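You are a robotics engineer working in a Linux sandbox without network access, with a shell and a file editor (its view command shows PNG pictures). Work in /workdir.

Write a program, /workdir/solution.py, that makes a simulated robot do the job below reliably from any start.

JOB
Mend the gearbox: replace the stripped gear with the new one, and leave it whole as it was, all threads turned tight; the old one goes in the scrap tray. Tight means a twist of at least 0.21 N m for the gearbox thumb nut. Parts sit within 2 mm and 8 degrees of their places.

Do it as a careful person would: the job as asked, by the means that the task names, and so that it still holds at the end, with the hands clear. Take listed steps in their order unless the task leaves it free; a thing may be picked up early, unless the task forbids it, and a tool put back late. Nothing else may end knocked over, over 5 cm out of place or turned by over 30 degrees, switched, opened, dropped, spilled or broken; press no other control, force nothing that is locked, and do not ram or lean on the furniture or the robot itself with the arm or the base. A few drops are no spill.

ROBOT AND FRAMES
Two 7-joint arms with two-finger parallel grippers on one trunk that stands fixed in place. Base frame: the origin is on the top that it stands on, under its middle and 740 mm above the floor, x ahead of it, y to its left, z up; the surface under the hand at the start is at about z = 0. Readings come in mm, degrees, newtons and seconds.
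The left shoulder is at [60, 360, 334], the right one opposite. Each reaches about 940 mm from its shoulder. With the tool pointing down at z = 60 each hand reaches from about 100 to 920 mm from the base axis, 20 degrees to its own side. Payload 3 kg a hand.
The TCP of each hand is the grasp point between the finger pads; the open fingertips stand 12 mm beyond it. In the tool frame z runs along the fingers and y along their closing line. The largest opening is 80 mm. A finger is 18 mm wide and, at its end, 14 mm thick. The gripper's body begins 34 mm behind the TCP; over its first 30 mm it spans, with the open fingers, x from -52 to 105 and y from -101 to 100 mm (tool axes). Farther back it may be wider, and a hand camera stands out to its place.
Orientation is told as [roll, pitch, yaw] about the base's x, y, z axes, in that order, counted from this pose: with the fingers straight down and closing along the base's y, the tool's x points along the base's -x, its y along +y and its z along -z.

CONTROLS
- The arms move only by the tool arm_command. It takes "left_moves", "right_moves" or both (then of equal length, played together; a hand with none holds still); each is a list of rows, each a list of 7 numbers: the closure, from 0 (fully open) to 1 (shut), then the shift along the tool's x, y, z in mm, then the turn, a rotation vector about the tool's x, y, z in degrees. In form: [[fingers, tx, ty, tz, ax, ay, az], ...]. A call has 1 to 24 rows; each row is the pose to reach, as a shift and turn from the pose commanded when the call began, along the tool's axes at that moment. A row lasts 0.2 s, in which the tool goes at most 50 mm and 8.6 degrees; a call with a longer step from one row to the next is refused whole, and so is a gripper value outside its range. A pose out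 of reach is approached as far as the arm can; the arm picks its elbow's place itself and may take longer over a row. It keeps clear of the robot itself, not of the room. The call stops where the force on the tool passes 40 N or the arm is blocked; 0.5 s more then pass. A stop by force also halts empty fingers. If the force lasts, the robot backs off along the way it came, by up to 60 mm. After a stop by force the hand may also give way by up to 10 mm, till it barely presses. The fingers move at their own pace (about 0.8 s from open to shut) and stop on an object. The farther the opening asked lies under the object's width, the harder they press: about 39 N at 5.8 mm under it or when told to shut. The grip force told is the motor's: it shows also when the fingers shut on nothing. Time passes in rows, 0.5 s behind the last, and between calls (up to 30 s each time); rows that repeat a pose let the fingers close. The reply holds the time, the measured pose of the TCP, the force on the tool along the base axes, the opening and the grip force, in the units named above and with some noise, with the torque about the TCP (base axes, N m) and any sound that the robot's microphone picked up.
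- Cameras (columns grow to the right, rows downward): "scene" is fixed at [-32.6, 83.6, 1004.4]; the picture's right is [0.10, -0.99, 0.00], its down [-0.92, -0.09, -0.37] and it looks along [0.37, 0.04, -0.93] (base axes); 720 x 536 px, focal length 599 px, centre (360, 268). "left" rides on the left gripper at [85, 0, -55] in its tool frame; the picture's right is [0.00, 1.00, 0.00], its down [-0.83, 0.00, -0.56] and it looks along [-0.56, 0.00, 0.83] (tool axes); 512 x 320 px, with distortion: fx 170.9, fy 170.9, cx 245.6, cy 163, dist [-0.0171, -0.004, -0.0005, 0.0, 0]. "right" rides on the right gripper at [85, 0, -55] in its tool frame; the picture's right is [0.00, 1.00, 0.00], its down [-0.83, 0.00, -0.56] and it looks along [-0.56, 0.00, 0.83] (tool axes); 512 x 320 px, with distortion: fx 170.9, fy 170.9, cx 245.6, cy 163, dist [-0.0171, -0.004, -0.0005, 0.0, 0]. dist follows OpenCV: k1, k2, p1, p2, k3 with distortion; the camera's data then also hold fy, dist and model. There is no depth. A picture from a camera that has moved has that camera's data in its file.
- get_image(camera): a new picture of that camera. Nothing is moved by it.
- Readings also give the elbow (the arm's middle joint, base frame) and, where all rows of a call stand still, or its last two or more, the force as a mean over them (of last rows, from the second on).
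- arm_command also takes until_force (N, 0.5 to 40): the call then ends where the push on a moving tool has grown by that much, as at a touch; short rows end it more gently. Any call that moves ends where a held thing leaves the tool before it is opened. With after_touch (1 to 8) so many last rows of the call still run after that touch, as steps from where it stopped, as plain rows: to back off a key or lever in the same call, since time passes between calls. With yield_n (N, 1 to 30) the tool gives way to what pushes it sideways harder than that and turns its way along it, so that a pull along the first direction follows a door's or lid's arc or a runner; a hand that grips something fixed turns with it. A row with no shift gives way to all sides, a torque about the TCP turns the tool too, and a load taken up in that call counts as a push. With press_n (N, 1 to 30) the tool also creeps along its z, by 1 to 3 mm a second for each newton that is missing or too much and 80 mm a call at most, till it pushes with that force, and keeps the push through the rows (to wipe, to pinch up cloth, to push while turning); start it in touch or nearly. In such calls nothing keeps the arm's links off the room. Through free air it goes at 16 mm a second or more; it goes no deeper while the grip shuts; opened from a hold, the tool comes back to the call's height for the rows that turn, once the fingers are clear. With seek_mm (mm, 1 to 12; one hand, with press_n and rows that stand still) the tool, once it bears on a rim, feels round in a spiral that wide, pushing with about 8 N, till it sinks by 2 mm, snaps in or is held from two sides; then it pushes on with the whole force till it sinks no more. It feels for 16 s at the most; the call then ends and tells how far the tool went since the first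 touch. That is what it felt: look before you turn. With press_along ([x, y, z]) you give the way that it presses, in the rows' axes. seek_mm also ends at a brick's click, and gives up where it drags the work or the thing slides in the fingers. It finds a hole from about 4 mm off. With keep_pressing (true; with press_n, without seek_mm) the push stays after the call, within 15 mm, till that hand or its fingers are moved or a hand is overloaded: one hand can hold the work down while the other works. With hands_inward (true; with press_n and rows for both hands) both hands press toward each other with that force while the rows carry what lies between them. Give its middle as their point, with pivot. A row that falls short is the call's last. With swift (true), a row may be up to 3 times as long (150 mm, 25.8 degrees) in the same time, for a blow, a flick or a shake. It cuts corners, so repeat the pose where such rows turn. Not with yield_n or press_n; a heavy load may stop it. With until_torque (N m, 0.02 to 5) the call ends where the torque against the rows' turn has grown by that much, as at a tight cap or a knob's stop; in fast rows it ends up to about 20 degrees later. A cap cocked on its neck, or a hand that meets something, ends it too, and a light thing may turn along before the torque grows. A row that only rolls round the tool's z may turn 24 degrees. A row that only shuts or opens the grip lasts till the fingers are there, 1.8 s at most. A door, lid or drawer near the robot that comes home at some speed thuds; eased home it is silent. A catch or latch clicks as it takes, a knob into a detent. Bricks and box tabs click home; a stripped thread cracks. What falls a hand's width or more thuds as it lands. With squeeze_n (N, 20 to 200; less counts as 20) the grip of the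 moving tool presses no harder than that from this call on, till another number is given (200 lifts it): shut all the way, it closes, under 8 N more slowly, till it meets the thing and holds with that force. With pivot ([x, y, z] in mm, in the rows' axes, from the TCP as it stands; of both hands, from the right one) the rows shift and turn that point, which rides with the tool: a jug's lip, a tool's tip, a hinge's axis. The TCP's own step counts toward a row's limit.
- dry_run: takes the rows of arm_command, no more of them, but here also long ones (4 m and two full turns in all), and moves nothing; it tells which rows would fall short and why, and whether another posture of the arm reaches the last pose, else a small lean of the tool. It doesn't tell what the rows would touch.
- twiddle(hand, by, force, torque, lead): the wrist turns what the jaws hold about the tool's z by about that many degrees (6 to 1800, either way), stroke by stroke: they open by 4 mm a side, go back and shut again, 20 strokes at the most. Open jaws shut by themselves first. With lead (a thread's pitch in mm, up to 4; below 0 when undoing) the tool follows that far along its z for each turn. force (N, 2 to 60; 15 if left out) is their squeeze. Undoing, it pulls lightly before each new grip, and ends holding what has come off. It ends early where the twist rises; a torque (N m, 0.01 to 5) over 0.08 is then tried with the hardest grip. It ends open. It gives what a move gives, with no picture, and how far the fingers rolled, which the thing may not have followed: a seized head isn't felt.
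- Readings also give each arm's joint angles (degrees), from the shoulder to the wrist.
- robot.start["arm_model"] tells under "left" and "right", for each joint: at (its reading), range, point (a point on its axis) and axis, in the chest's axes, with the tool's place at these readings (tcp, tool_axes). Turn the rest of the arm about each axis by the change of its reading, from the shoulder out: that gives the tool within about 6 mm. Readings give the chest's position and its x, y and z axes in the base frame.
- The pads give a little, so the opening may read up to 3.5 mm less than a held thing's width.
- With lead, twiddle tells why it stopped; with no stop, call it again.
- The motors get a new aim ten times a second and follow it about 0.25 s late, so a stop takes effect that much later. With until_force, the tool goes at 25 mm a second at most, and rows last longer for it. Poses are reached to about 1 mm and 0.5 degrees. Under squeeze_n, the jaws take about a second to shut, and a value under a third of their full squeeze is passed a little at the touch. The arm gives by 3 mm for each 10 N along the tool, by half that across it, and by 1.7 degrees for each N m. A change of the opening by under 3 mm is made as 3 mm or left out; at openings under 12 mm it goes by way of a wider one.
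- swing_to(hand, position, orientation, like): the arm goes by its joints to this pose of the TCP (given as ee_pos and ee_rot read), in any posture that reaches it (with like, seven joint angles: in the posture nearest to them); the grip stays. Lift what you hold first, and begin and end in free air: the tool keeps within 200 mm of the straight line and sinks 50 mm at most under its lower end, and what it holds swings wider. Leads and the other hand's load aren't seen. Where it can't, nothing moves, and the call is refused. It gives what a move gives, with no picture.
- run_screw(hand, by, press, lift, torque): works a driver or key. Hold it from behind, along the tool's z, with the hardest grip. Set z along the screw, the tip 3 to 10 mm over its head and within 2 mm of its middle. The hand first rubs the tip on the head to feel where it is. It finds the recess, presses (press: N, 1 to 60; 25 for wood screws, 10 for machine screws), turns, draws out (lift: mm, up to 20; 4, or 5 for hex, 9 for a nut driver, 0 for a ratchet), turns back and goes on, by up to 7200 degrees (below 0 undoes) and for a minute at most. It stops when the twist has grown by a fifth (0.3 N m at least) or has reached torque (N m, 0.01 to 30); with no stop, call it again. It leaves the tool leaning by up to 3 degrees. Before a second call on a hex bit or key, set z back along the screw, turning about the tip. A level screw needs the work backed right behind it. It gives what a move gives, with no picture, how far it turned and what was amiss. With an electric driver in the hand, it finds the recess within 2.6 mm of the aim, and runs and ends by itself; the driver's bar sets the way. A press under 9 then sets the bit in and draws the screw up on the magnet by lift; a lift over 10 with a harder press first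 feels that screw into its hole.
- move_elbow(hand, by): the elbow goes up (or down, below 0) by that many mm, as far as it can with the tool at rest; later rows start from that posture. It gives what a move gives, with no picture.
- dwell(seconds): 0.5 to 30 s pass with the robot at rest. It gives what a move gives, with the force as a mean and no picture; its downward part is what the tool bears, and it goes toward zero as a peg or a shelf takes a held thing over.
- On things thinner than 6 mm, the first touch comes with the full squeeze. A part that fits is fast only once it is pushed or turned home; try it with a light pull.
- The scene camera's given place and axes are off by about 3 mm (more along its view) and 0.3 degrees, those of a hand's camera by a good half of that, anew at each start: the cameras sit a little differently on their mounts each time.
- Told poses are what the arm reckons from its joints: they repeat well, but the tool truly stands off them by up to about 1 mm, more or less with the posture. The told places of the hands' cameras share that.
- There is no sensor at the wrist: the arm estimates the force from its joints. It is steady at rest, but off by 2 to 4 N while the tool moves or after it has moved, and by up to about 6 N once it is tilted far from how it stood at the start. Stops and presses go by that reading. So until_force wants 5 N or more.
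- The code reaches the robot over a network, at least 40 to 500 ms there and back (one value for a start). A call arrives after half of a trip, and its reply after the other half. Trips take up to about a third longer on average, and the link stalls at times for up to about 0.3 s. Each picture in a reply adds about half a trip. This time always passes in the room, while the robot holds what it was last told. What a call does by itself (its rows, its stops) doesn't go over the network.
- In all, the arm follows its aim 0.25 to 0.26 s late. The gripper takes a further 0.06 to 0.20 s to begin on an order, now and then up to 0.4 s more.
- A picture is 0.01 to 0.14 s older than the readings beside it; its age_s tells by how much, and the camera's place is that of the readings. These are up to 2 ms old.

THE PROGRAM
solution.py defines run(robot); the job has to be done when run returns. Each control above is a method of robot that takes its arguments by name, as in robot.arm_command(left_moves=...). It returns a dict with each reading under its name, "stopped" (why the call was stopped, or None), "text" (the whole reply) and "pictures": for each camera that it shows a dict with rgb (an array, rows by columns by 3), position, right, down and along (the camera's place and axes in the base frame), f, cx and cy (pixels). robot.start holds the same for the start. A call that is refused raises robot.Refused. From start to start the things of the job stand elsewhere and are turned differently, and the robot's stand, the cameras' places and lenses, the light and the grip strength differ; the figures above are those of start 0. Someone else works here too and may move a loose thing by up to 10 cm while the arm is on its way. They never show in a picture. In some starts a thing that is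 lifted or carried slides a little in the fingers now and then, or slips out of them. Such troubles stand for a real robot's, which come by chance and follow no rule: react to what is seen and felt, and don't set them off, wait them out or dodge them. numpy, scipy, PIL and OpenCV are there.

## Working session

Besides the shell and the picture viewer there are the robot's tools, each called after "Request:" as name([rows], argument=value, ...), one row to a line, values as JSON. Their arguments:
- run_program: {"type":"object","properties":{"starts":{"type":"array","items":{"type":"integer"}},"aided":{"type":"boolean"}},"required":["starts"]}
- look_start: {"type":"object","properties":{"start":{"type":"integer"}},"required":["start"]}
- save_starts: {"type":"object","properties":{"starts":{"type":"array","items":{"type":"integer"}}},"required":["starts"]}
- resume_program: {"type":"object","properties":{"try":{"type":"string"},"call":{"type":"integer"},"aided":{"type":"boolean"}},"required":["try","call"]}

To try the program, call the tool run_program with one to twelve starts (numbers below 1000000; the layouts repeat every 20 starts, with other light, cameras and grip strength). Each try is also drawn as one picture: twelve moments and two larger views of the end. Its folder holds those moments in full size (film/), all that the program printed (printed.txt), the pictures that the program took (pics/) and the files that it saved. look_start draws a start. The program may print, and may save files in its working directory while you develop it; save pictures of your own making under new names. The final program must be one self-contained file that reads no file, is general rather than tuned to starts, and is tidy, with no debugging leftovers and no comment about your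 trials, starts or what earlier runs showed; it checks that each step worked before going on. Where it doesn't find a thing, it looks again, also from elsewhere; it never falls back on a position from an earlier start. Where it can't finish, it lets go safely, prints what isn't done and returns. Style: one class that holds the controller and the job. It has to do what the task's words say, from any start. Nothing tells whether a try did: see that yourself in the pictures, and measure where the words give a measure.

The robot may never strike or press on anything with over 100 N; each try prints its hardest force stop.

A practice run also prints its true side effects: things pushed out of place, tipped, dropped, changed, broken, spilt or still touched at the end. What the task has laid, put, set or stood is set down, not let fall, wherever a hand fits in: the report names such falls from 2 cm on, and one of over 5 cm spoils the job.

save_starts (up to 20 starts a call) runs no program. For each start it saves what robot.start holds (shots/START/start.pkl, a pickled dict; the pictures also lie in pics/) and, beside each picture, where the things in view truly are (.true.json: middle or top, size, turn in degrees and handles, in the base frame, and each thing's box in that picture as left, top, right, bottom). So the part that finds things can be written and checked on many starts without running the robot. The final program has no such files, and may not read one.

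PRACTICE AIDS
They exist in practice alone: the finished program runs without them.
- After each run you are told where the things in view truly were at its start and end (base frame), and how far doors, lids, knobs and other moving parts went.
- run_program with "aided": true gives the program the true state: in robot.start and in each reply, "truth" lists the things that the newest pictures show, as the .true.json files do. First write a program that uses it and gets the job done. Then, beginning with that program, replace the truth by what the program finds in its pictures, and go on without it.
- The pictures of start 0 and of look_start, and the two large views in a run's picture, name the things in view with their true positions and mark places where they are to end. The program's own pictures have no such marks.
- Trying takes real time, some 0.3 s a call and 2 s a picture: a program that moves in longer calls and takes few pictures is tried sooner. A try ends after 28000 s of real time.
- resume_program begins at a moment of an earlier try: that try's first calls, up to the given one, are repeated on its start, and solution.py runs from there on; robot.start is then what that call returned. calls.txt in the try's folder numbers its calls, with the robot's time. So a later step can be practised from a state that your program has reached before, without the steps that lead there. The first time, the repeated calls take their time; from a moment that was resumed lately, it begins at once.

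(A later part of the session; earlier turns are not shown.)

View /workdir/pics/m1.png

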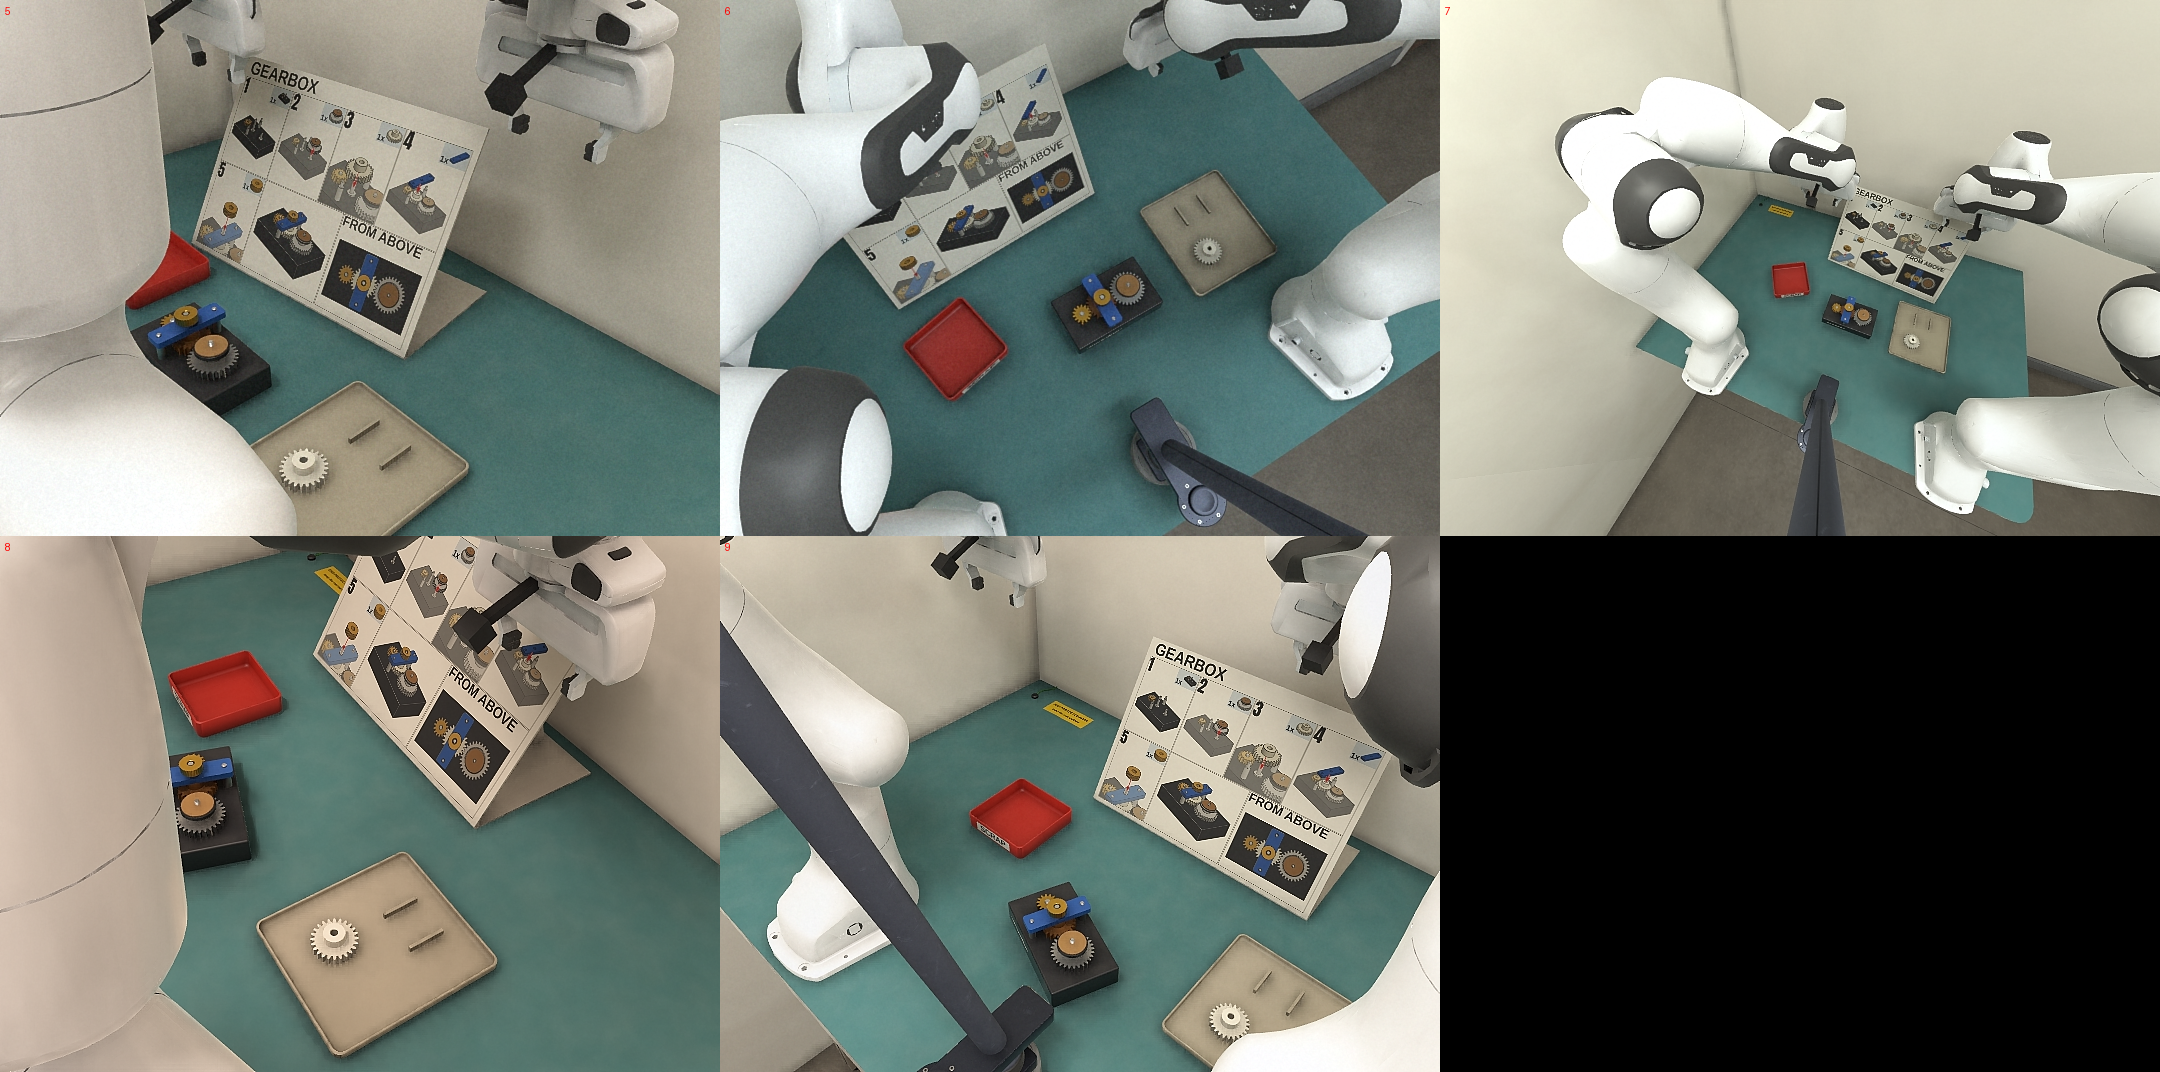

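View /workdir/pics/m2.png

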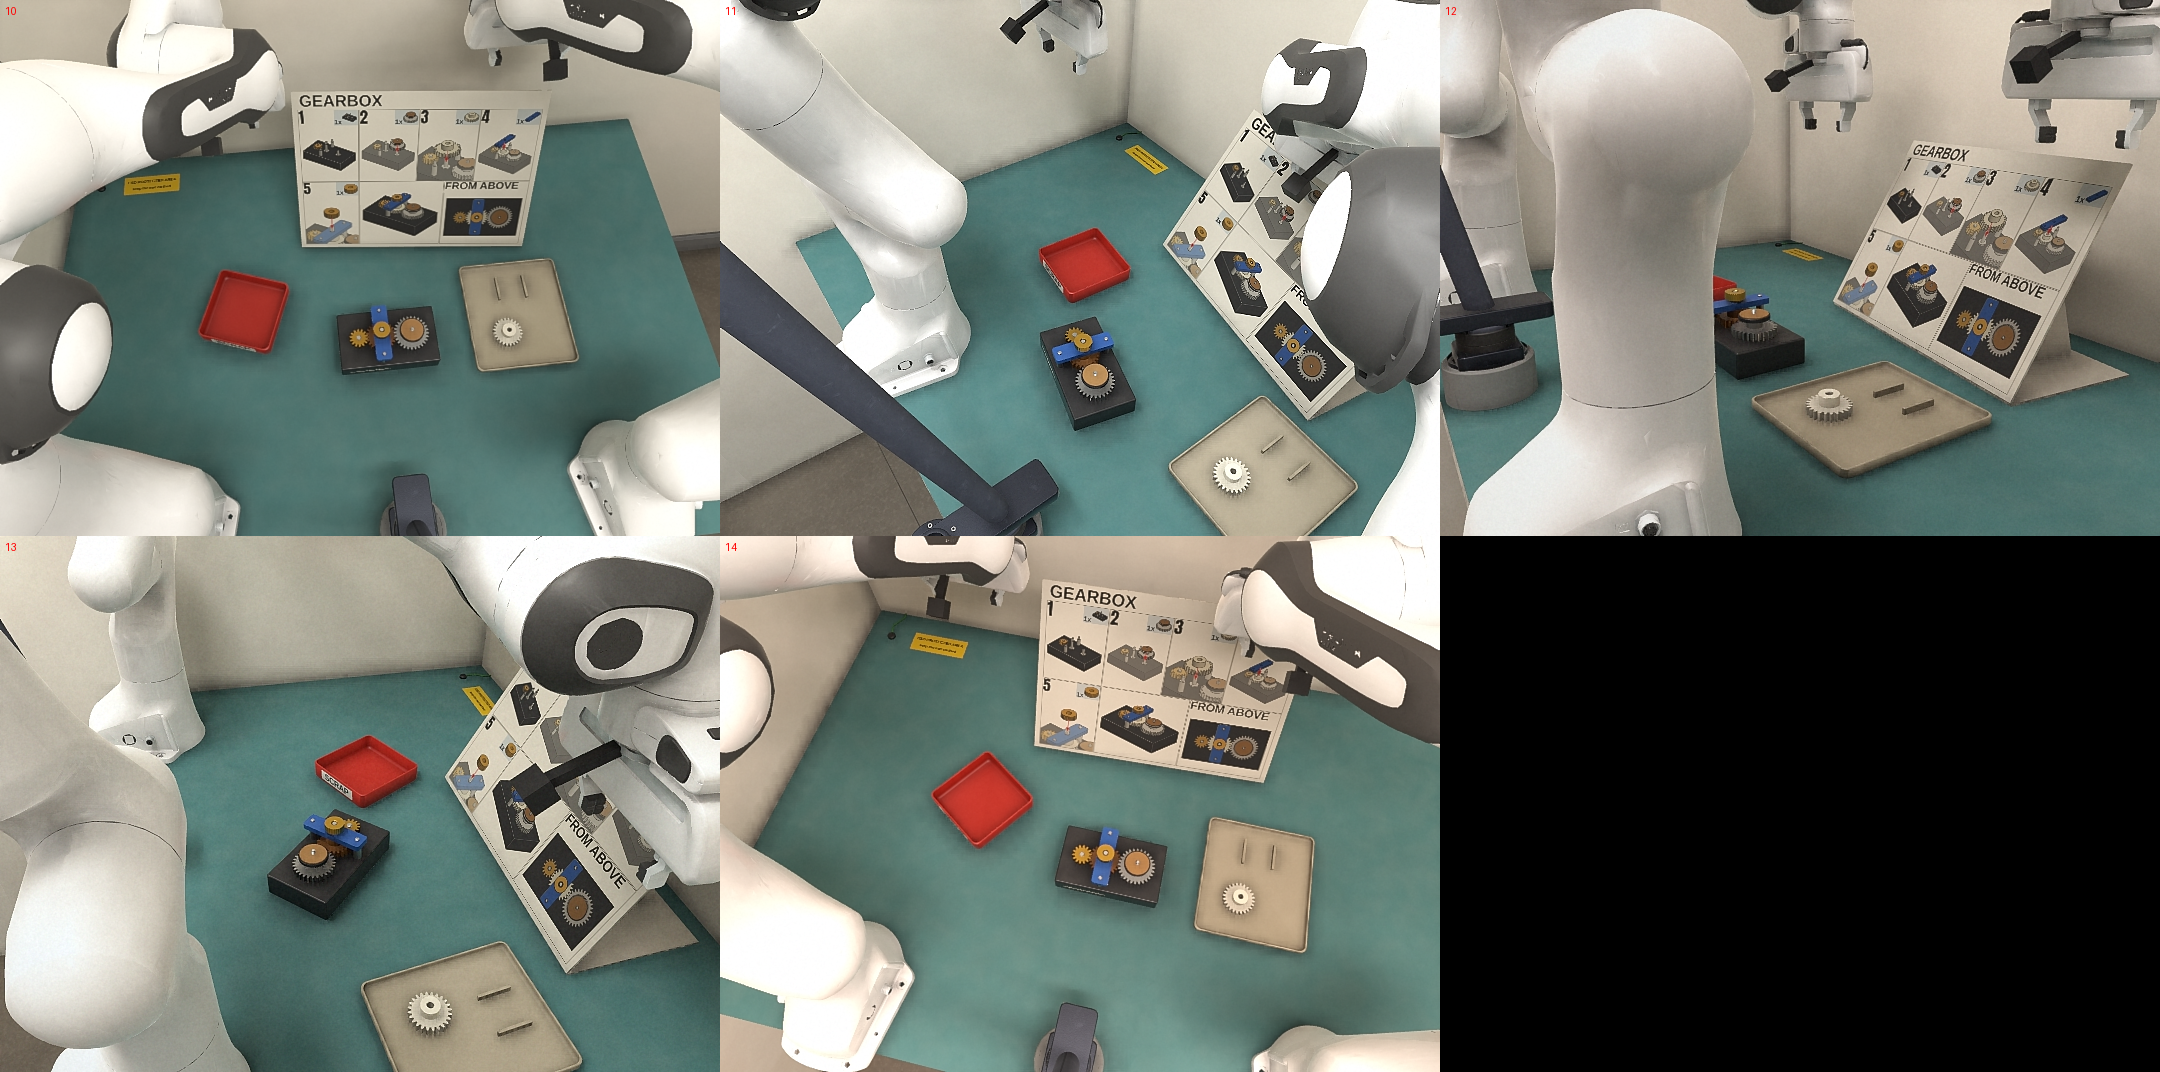

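View /workdir/pics/m3.png

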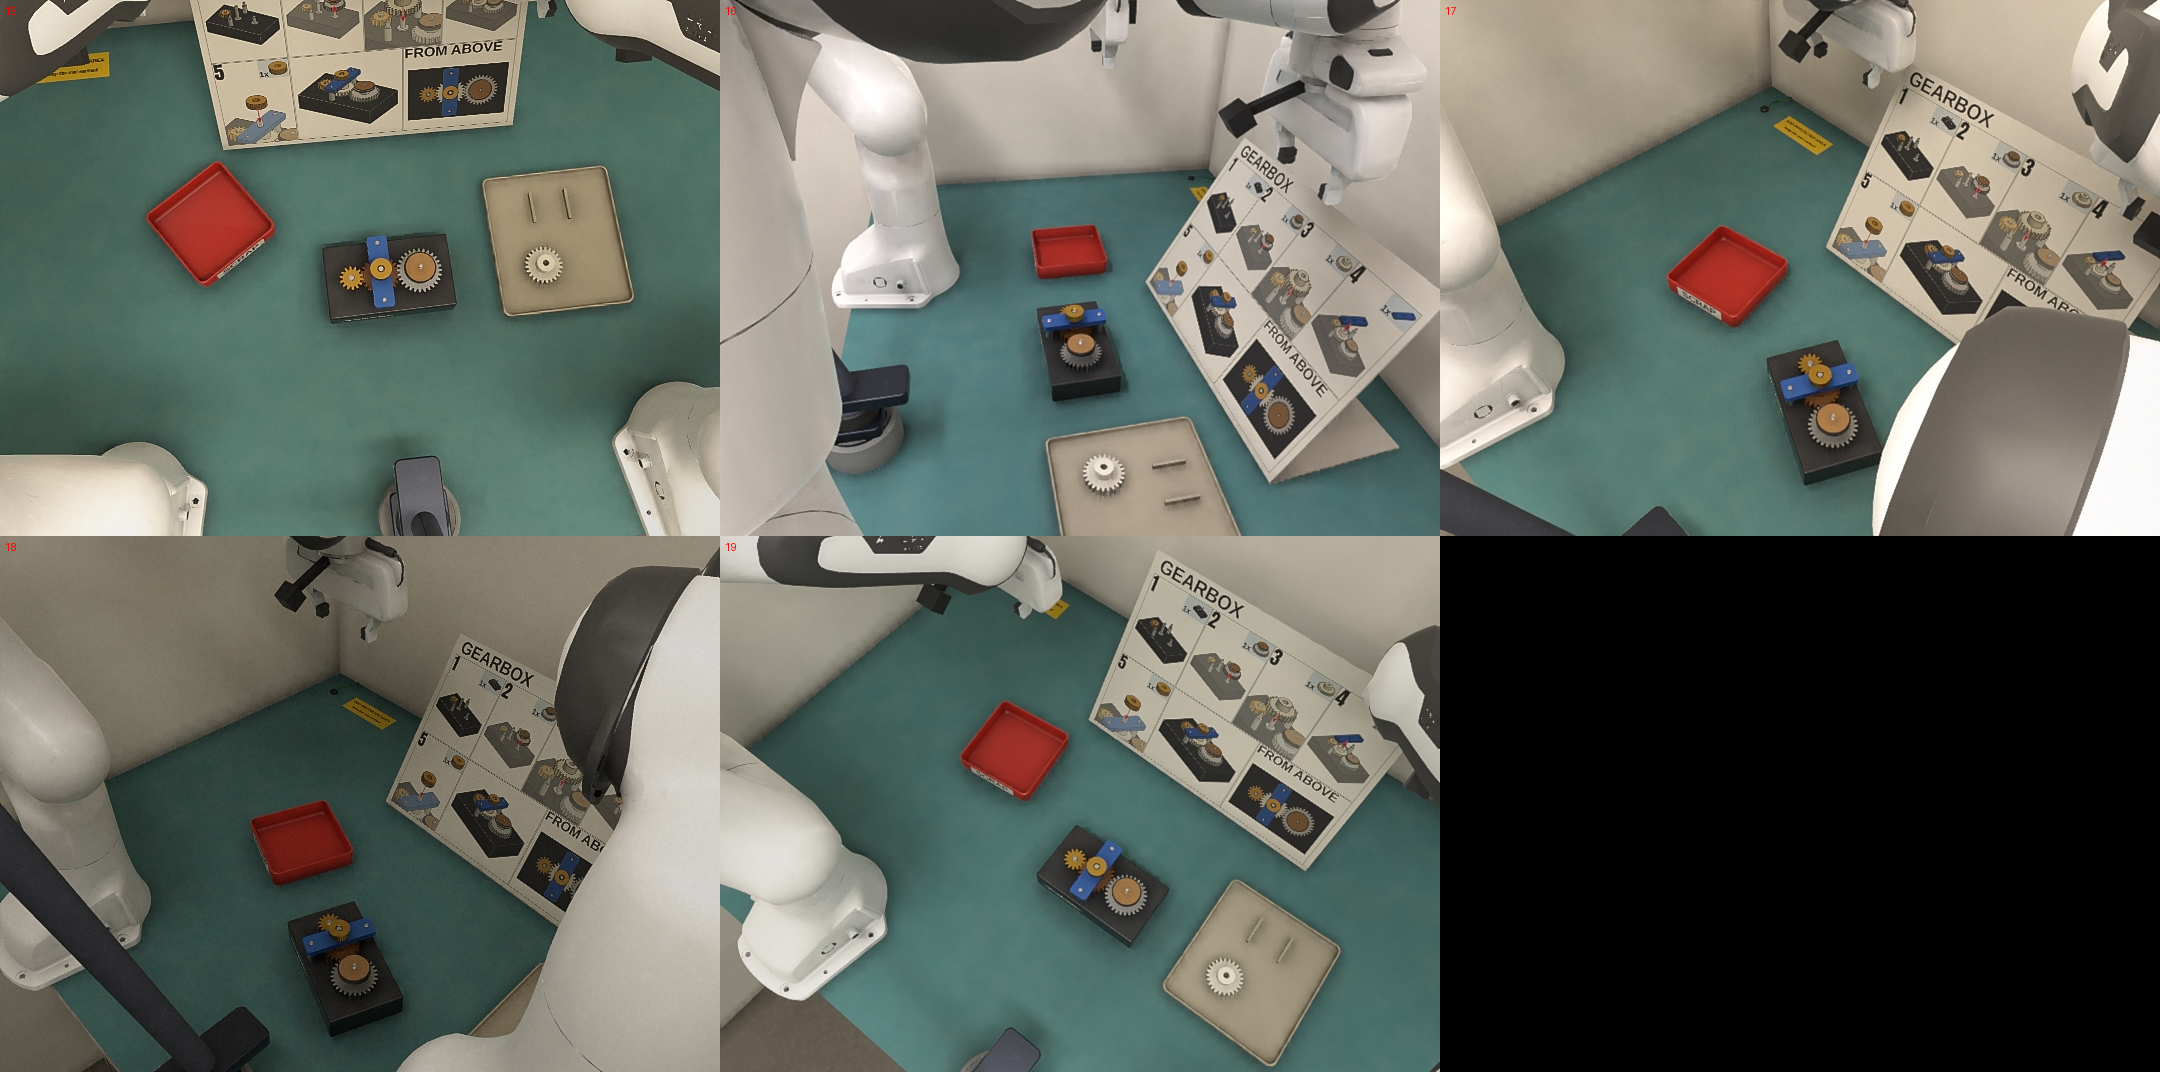

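```bash
cd /workdir; python3 -c "
from PIL import Image
im=Image.new('RGB',(1500,1000))
a=Image.open('shots/5/pics/000_scene.png').convert('RGB').crop((185,50,495,360)).resize((1000,1000),Image.LANCZOS); im.paste(a,(0,0))
a=Image.open('shots/5/pics/000_scene.png').convert('RGB').crop((130,290,280,420)).resize((500,433),Image.LANCZOS); im.paste(a,(1000,0))
a=Image.open('shots/15/pics/000_scene.png').convert('RGB').crop((315,205,465,335)).resize((500,433),Image.LANCZOS); im.paste(a,(1000,450))
im.save('pics/z.png')
"
```

```text
(no output)
```

View /workdir/pics/z.png

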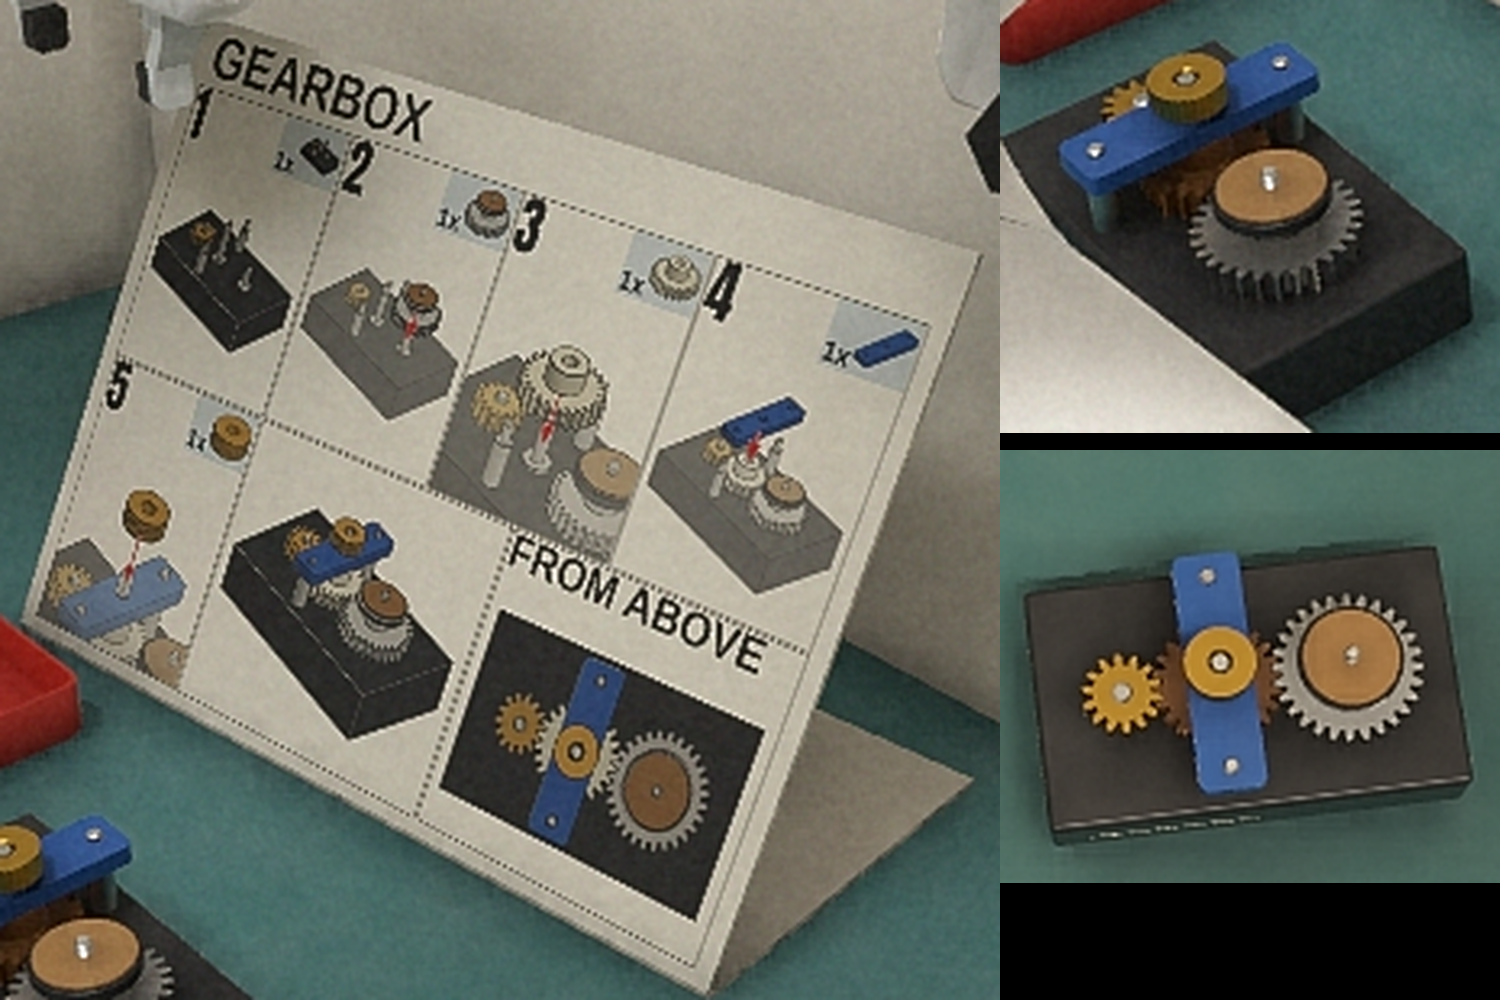

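```bash
mkdir -p /workdir/dev; cd /workdir; cat > dev/base.py <<'EOF'
import numpy as np, time, json, os, sys
from scipy.spatial.transform import Rotation as Rot
DOWN = np.diag([-1.0, 1.0, -1.0])
def rot(yaw=0, pitch=0, roll=0):
    return Rot.from_euler('xyz', [roll, pitch, yaw], degrees=True).as_matrix() @ DOWN
class B:
    def __init__(s, robot):
        s.r = robot; s.st = robot.start; s.grip = {'left': 0.0, 'right': 0.0}; s.truth = {}
        s.upd(robot.start)
    def upd(s, rep):
        if 'right_ee_pos' in rep: s.st = rep
        t = rep.get('truth')
        if t:
            for th in (t['things'] if isinstance(t, dict) else t): s.truth[th['name']] = th
        return rep
    def pose(s, h='right'):
        r = s.st[h + '_ee_rot']
        return np.array(s.st[h + '_ee_pos'], float), rot(r[2], r[1], r[0])
    def show(s, tag, h='right'):
        st = s.st
        print(tag, 't', st['t'], st[h+'_ee_pos'], st[h+'_ee_rot'], 'F', st[h+'_contact_force'], 'T', st[h+'_ft_torque'], 'w', st[h+'_gripper_width'], 'g', st[h+'_grasp_force'], 'stop', st['stopped'], flush=True)
    def cmd(s, rows, h='right', **k):
        return s.upd(s.r.arm_command(**{h + '_moves': [[float(x) for x in r] for r in rows]}, **k))
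    def move(s, p, R=None, h='right', step=40, hold=0, **k):
        while True:
            p0, R0 = s.pose(h)
            d = R0.T @ (np.array(p, float) - p0)
            w = np.zeros(3) if R is None else Rot.from_matrix(R0.T @ R).as_rotvec(degrees=True)
            n = int(max(1, np.ceil(np.linalg.norm(d) / step), np.ceil(np.linalg.norm(w) / 8)))
            m = min(n, 24 - hold)
            rows = [[s.grip[h], *(d * (i + 1) / n), *(w * (i + 1) / n)] for i in range(m)]
            rows += [rows[-1]] * hold
            rep = s.cmd(rows, h, **k)
            if m == n or rep['stopped']: return rep
    def fingers(s, width, h='right', **k):
        s.grip[h] = 1 - width / 80
        return s.cmd([[s.grip[h], 0, 0, 0, 0, 0, 0]], h, **k)
    def pic(s, cam='right'):
        return s.upd(s.r.get_image(camera=cam))['pictures'][cam]
    def T(s, name):
        t = s.truth[name]
        return np.array(t.get('centre', t.get('top')), float), t['yaw']
EOF
cat > dev/e1.py <<'EOF'
def run(robot):
    b = B(robot)
    print(os.getcwd(), os.listdir('.'), sys.version)
    print(robot.start.get('truth'))
    c, yaw = b.T('gearbox thumb nut')
    p, R = b.pose('left')
    rep = b.move([400, 520, 380], rot(0), 'left'); print(rep['text'], list(rep), list(rep['pictures']))
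    rep = b.move([c[0]+60, c[1]-100, 300], rot(0)); b.show('a'); 
    rep = robot.get_image(camera='right'); print(rep['text'], list(rep), list(rep['pictures']))
    b.move([c[0]+60, c[1]-50, 260], rot(0, 20)); b.show('a'); b.pic()
    b.move([c[0], c[1], 180], rot(0)); b.show('a'); b.pic()
    b.move([c[0], c[1], 130], rot(0)); b.show('a'); b.pic()
    b.move([c[0], c[1], 105], rot(0)); b.show('a'); b.pic()
    b.move([c[0]+50, c[1], 105], rot(0)); b.show('a'); b.pic()
    b.move([c[0], c[1], 105], rot(45)); b.show('a'); b.pic()
    b.move([c[0], c[1], 105], rot(90)); b.show('a'); b.pic()
    b.move([c[0], c[1], 105], rot(-45)); b.show('a'); b.pic()
    b.move([c[0], c[1], 105], rot(-90)); b.show('a'); b.pic(); b.pic('scene')
    g, _ = b.T('new gear')
    b.move([g[0], g[1], 150], rot(0)); b.show('a'); b.pic()
    b.move([g[0], g[1], 60], rot(0)); b.show('a'); b.pic()
    b.move([g[0]+50, g[1], 50], rot(0)); b.show('a'); b.pic()
    b.move([g[0]+110, g[1]-25, 50], rot(0)); b.show('a'); b.pic()
    print(b.truth)
EOF
cat dev/base.py dev/e1.py > solution.py
```

```text
(no output)
```

Request:
run_program(starts=[0], aided=true)

```text
start 0: the program ran to its end; ended at 26 s after 30 calls; force stops 0; side effects: none; picture: runs/002_start0/film.png
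truly, at the start (base frame, mm): gearbox body middle [255.0, 50.0, 42.0], turned -90.0 degrees; camera platform middle [255.0, 10.0, 57.0], turned -90.0 degrees; new gear middle [250.0, -165.0, 15.0], turned -90.0 degrees; bridge bar middle [255.0, 62.0, 66.0], turned -90.0 degrees; gearbox thumb nut middle [255.0, 62.0, 77.0], turned -90.0 degrees; stripped gear middle [257.0, 62.0, 51.0], turned -90.0 degrees; pan scrap top [299.0, 325.0, 4.0], turned -88.0 degrees; gearbox leaflet middle [566.0, 43.0, 133.0], turned -90.0 degrees; spares tray middle [285.0, -190.0, 6.0], turned -90.0 degrees; scrap tray middle [299.0, 325.0, 15.0], turned -88.0 degrees
truly, at the end (base frame, mm): gearbox body middle [255.0, 50.0, 42.0], turned -90.0 degrees; camera platform middle [255.0, 10.0, 57.0], turned -90.0 degrees; new gear middle [250.0, -165.0, 15.0], turned -90.0 degrees; bridge bar middle [255.0, 62.0, 66.0], turned -90.0 degrees; gearbox thumb nut middle [255.0, 62.0, 77.0], turned -90.0 degrees; stripped gear middle [257.0, 62.0, 51.0], turned -90.0 degrees; pan scrap top [299.0, 325.0, 4.0], turned -88.0 degrees; spares tray middle [285.0, -190.0, 6.0], turned -90.0 degrees; gearbox leaflet middle [566.0, 43.0, 133.0], turned -90.0 degrees; scrap tray middle [299.0, 325.0, 15.0], turned -88.0 degrees
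1.7, 105.5] [0.2, 0.3, 0.0] F [-0.9, -0.2, 0.9] T [-0.12, -0.18, 0.01] w 80.0 g 0.1 stop None
a t 10.9 [256.0, 61.8, 104.7] [-0.3, -0.2, 45.0] F [0.5, -1.1, 0.4] T [0.16, 0.11, -0.03] w 80.0 g 0.1 stop None
a t 12.9 [254.4, 62.1, 104.8] [0.0, 0.2, 90.3] F [-0.6, -0.8, 0.5] T [0.13, -0.16, -0.01] w 80.0 g 0.0 stop None
a t 17.0 [254.8, 62.4, 105.1] [-0.3, 0.1, -45.3] F [0.0, -1.7, 0.3] T [0.13, -0.05, -0.1] w 80.0 g 0.0 stop None
a t 18.9 [255.0, 62.0, 105.6] [0.2, 0.2, -89.9] F [0.9, -1.5, 0.3] T [0.12, 0.09, 0.03] w 80.0 g 0.0 stop None
a t 22.2 [252.3, -136.5, 144.3] [0.0, 0.5, -11.4] F [0.0, -0.3, 0.5] T [0.03, 0.12, -0.02] w 80.0 g 0.1 stop None
a t 23.1 [253.5, -139.2, 135.6] [0.0, 0.5, -9.8] F [0.4, -0.2, 1.3] T [0.01, 0.08, 0.12] w 80.0 g 0.0 stop None
a t 24.4 [299.9, -166.3, 50.0] [-0.1, 0.3, -0.1] F [0.6, -0.9, 1.1] T [-0.01, 0.11, 0.08] w 80.0 g 0.0 stop None
a t 25.8 [322.9, -174.9, 50.2] [-0.2, 0.0, -0.2] F [0.5, -0.1, 0.1] T [-0.08, 0.04, 0.02] w 80.0 g 0.1 stop None
{'gearbox body': {'name': 'gearbox body', 'centre': [255.0, 50.0, 42.0], 'size': [170.0, 100.0, 83.0], 'yaw': -90.0, 'tilt': 0, 'foot_top_z': [0.0, 84.0]}, 'camera platform': {'name': 'camera platform', 'centre': [255.0, 10.0, 57.0], 'size': [59.0, 59.0, 34.0], 'yaw': -90.0, 'tilt': 0, 'foot_top_z': [40.0, 74.0]}, 'new gear': {'name': 'new gear', 'centre': [250.0, -165.0, 15.0], 'size': [52.0, 52.0, 22.0], 'yaw': -90.0, 'tilt': 0, 'foot_top_z': [4.0, 26.0]}, 'bridge bar': {'name': 'bridge bar', 'centre': [255.0, 62.0, 66.0], 'size': [26.0, 94.0, 8.0], 'yaw': -90.0, 'tilt': 0, 'foot_top_z': [62.0, 70.0]}, 'gearbox thumb nut': {'name': 'gearbox thumb nut', 'centre': [255.0, 62.0, 77.0], 'size': [28.0, 28.0, 14.0], 'yaw': -90.0, 'tilt': 0, 'foot_top_z': [70.0, 84.0]}, 'stripped gear': {'name': 'stripped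 gear', 'centre': [257.0, 62.0, 51.0], 'size': [52.0, 49.0, 22.0], 'yaw': -90.0, 'tilt': 0, 'foot_top_z': [40.0, 62.0]}, 'pan scrap': {'name': 'pan scrap', 'top': [299.0, 325.0, 4.0], 'size': [124.0, 124.0], 'yaw': -88.0}, 'gearbox leaflet': {'name': 'gearbox leaflet', 'centre': [566.0, 43.0, 133.0], 'size': [420.0, 193.0, 265.0], 'yaw': -90.0, 'tilt': 0, 'foot_top_z': [0.0, 265.0]}, 'spares tray': {'name': 'spares tray', 'centre': [285.0, -190.0, 6.0], 'size': [180.0, 200.0, 12.0], 'yaw': -90.0, 'tilt': 0, 'foot_top_z': [0.0, 12.0]}, 'scrap tray': {'name': 'scrap tray', 'centre': [299.0, 325.0, 15.0], 'size': [130.0, 130.0, 30.0], 'yaw': -88.0, 'tilt': 0, 'foot_top_z': [0.0, 30.0]}}
```

```bash
cd /workdir/runs/002_start0; ls . pics film; cut -c1-400 printed.txt | head -70; cat calls.txt | cut -c1-200
```

```text
.:
calls.txt
film
film.png
pics
printed.txt
solution.py

film:
00_0s.png
01_6s.png
02_6s.png
03_11s.png
04_11s.png
05_17s.png
06_17s.png
07_19s.png
08_19s.png
09_24s.png
10_24s.png
11_26s.png

pics:
000_left.json
000_left.png
000_right.json
000_right.png
000_scene.json
000_scene.png
003_right.json
003_right.png
005_right.json
005_right.png
008_right.json
008_right.png
010_right.json
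010_right.png
012_right.json
012_right.png
014_right.json
014_right.png
017_right.json
017_right.png
019_right.json
019_right.png
022_right.json
022_right.png
024_right.json
024_right.png
025_scene.json
025_scene.png
027_right.json
027_right.png
029_right.json
029_right.png
032_right.json
032_right.png
034_right.json
034_right.png
/workdir/runs/002_start0 ['.link', 'solution.py', 'printed.txt', 'pics'] 3.13.15 (main, Aug  5 2026, 12:25:43) [GCC 15.3.0]
[{'name': 'gearbox body', 'centre': [255.0, 50.0, 42.0], 'size': [170.0, 100.0, 83.0], 'yaw': -90.0, 'tilt': 0, 'foot_top_z': [0.0, 84.0]}, {'name': 'camera platform', 'centre': [255.0, 10.0, 57.0], 'size': [59.0, 59.0, 34.0], 'yaw': -90.0, 'tilt': 0, 'foot_top_z': [40.0, 74.0]}, {'name': 'new gear', 'centre': [250.0, -165.0, 15.0], 'size': [52.0, 52.0, 22.0], 'yaw': -90.0, 'tilt': 0, 'foot_top_z'
t: 1.7
left_ee_pos: [399.8, 520.0, 379.7]
left_ee_rot: [0.0, -0.1, 0.1]
left_contact_force: [-1.0, -1.3, -2.6]
left_ft_torque: [0.1, -0.09, 0.11]
left_gripper_width: 80.0
left_grasp_force: 0.0
left_joint angles: [-12.5, -33.3, -11.0, 143.2, -6.3, 69.6, -19.3]
left_elbow: [-47.0, 352.1, 643.0]
right_ee_pos: [483.4, -43.4, 259.2]
right_ee_rot: [0.0, 0.0, 0.0]
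right_contact_force: [-0.1, 0.2, -0.2]
right_ft_torque: [0.07, -0.06, 0.04]
right_gripper_width: 80.0
right_grasp_force: 0.0
right_joint angles: [32.0, 1.8, 4.8, 127.8, -0.2, 50.4, 36.9]
right_elbow: [134.1, -305.2, 646.9]
left joints allow a turn about the tool's z of: [240.0, -200.0]
chest position: [-0.1, 0.2, 334.0]
chest axes: [[1.0, 0.0002, 0.0], [-0.0002, 1.0, 0.0], [0.0, 0.0, 1.0]] ['stopped', 'text', 't', 'left_ee_pos', 'left_ee_rot', 'left_contact_force', 'left_ft_torque', 'left_gripper_width', 'left_grasp_force', 'left_joint angles', 'left_elbow', 'right_ee_pos', 'right_ee_rot', 'right_contact_force', 'right_ft_torque', 'right_gripper_width', 'right_grasp_force', 'right_joint angles', 'right_elbow', "l
a t 3.3 [314.6, -38.7, 300.1] [0.1, -0.2, -0.1] F [0.6, -0.8, 0.6] T [0.15, 0.18, -0.03] w 80.0 g 0.1 stop None
taken ['stopped', 'text', 'taken', 'truth', 'pictures'] ['right']
a t 4.6 [314.9, 12.4, 259.8] [-0.4, 20.2, 0.1] F [0.7, -1.1, 0.6] T [0.2, -0.01, 0.08] w 80.0 g 0.1 stop None
a t 5.9 [255.5, 62.8, 180.6] [-0.1, -0.2, -0.1] F [-0.6, -1.2, 1.1] T [0.16, -0.17, 0.1] w 80.0 g 0.0 stop None
a t 7.0 [254.9, 62.0, 129.8] [0.3, 0.0, -0.1] F [-0.2, -2.4, 0.0] T [0.24, -0.03, 0.07] w 80.0 g 0.1 stop None
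a t 8.0 [254.6, 62.4, 104.2] [0.2, 0.1, 0.0] F [-0.1, -2.3, 1.1] T [0.24, 0.0, 0.1] w 80.0 g 0.2 stop None
a t 9.1 [305.0, 61.7, 105.5] [0.2, 0.3, 0.0] F [-0.9, -0.2, 0.9] T [-0.12, -0.18, 0.01] w 80.0 g 0.1 stop None
a t 10.9 [256.0, 61.8, 104.7] [-0.3, -0.2, 45.0] F [0.5, -1.1, 0.4] T [0.16, 0.11, -0.03] w 80.0 g 0.1 stop None
a t 12.9 [254.4, 62.1, 104.8] [0.0, 0.2, 90.3] F [-0.6, -0.8, 0.5] T [0.13, -0.16, -0.01] w 80.0 g 0.0 stop None
a t 17.0 [254.8, 62.4, 105.1] [-0.3, 0.1, -45.3] F [0.0, -1.7, 0.3] T [0.13, -0.05, -0.1] w 80.0 g 0.0 stop None
a t 18.9 [255.0, 62.0, 105.6] [0.2, 0.2, -89.9] F [0.9, -1.5, 0.3] T [0.12, 0.09, 0.03] w 80.0 g 0.0 stop None
a t 22.2 [252.3, -136.5, 144.3] [0.0, 0.5, -11.4] F [0.0, -0.3, 0.5] T [0.03, 0.12, -0.02] w 80.0 g 0.1 stop None
a t 23.1 [253.5, -139.2, 135.6] [0.0, 0.5, -9.8] F [0.4, -0.2, 1.3] T [0.01, 0.08, 0.12] w 80.0 g 0.0 stop None
a t 24.4 [299.9, -166.3, 50.0] [-0.1, 0.3, -0.1] F [0.6, -0.9, 1.1] T [-0.01, 0.11, 0.08] w 80.0 g 0.0 stop None
a t 25.8 [322.9, -174.9, 50.2] [-0.2, 0.0, -0.2] F [0.5, -0.1, 0.1] T [-0.08, 0.04, 0.02] w 80.0 g 0.1 stop None
{'gearbox body': {'name': 'gearbox body', 'centre': [255.0, 50.0, 42.0], 'size': [170.0, 100.0, 83.0], 'yaw': -90.0, 'tilt': 0, 'foot_top_z': [0.0, 84.0]}, 'camera platform': {'name': 'camera platform', 'centre': [255.0, 10.0, 57.0], 'size': [59.0, 59.0, 34.0], 'yaw': -90.0, 'tilt': 0, 'foot_top_z': [40.0, 74.0]}, 'new gear': {'name': 'new gear', 'centre': [250.0, -165.0, 15.0], 'size': [52.0, 52.
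1 1.7 s arm_command
2 3.3 s arm_command
3 3.4 s get_image
4 4.6 s arm_command
5 4.7 s get_image
6 5.9 s arm_command
7 6.0 s get_image
8 7.0 s arm_command
9 7.1 s get_image
10 8.0 s arm_command
11 8.0 s get_image
12 9.1 s arm_command
13 9.1 s get_image
14 10.9 s arm_command
15 11.0 s get_image
16 12.9 s arm_command
17 12.9 s get_image
18 17.0 s arm_command
19 17.1 s get_image
20 18.9 s arm_command
21 19.0 s get_image
22 19.1 s get_image
23 22.2 s arm_command
24 22.3 s get_image
25 23.1 s arm_command
26 23.2 s get_image
27 24.4 s arm_command
28 24.5 s get_image
29 25.8 s arm_command
30 25.9 s get_image
```

```bash
cd /workdir; cat > dev/mont.py <<'EOF'
import sys
from PIL import Image, ImageDraw
out=sys.argv[1]; cols=int(sys.argv[2]); sc=float(sys.argv[3]); fs=sys.argv[4:]
ims=[Image.open(f).convert('RGB') for f in fs]
w=int(max(i.width for i in ims)*sc); h=int(max(i.height for i in ims)*sc)
im=Image.new('RGB',(w*cols,h*((len(fs)+cols-1)//cols)))
for k,(a,f) in enumerate(zip(ims,fs)):
    a=a.resize((int(a.width*sc),int(a.height*sc)),Image.LANCZOS); ImageDraw.Draw(a).text((4,4),f[-34:],fill='red'); im.paste(a,((k%cols)*w,(k//cols)*h))
im.save(out)
EOF
P=runs/002_start0/pics; python3 dev/mont.py pics/a.png 3 1.25 $P/0{03,05,08,10,12,14,17,19,22,29,32,34}_right.png
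```

```text
(no output)
```

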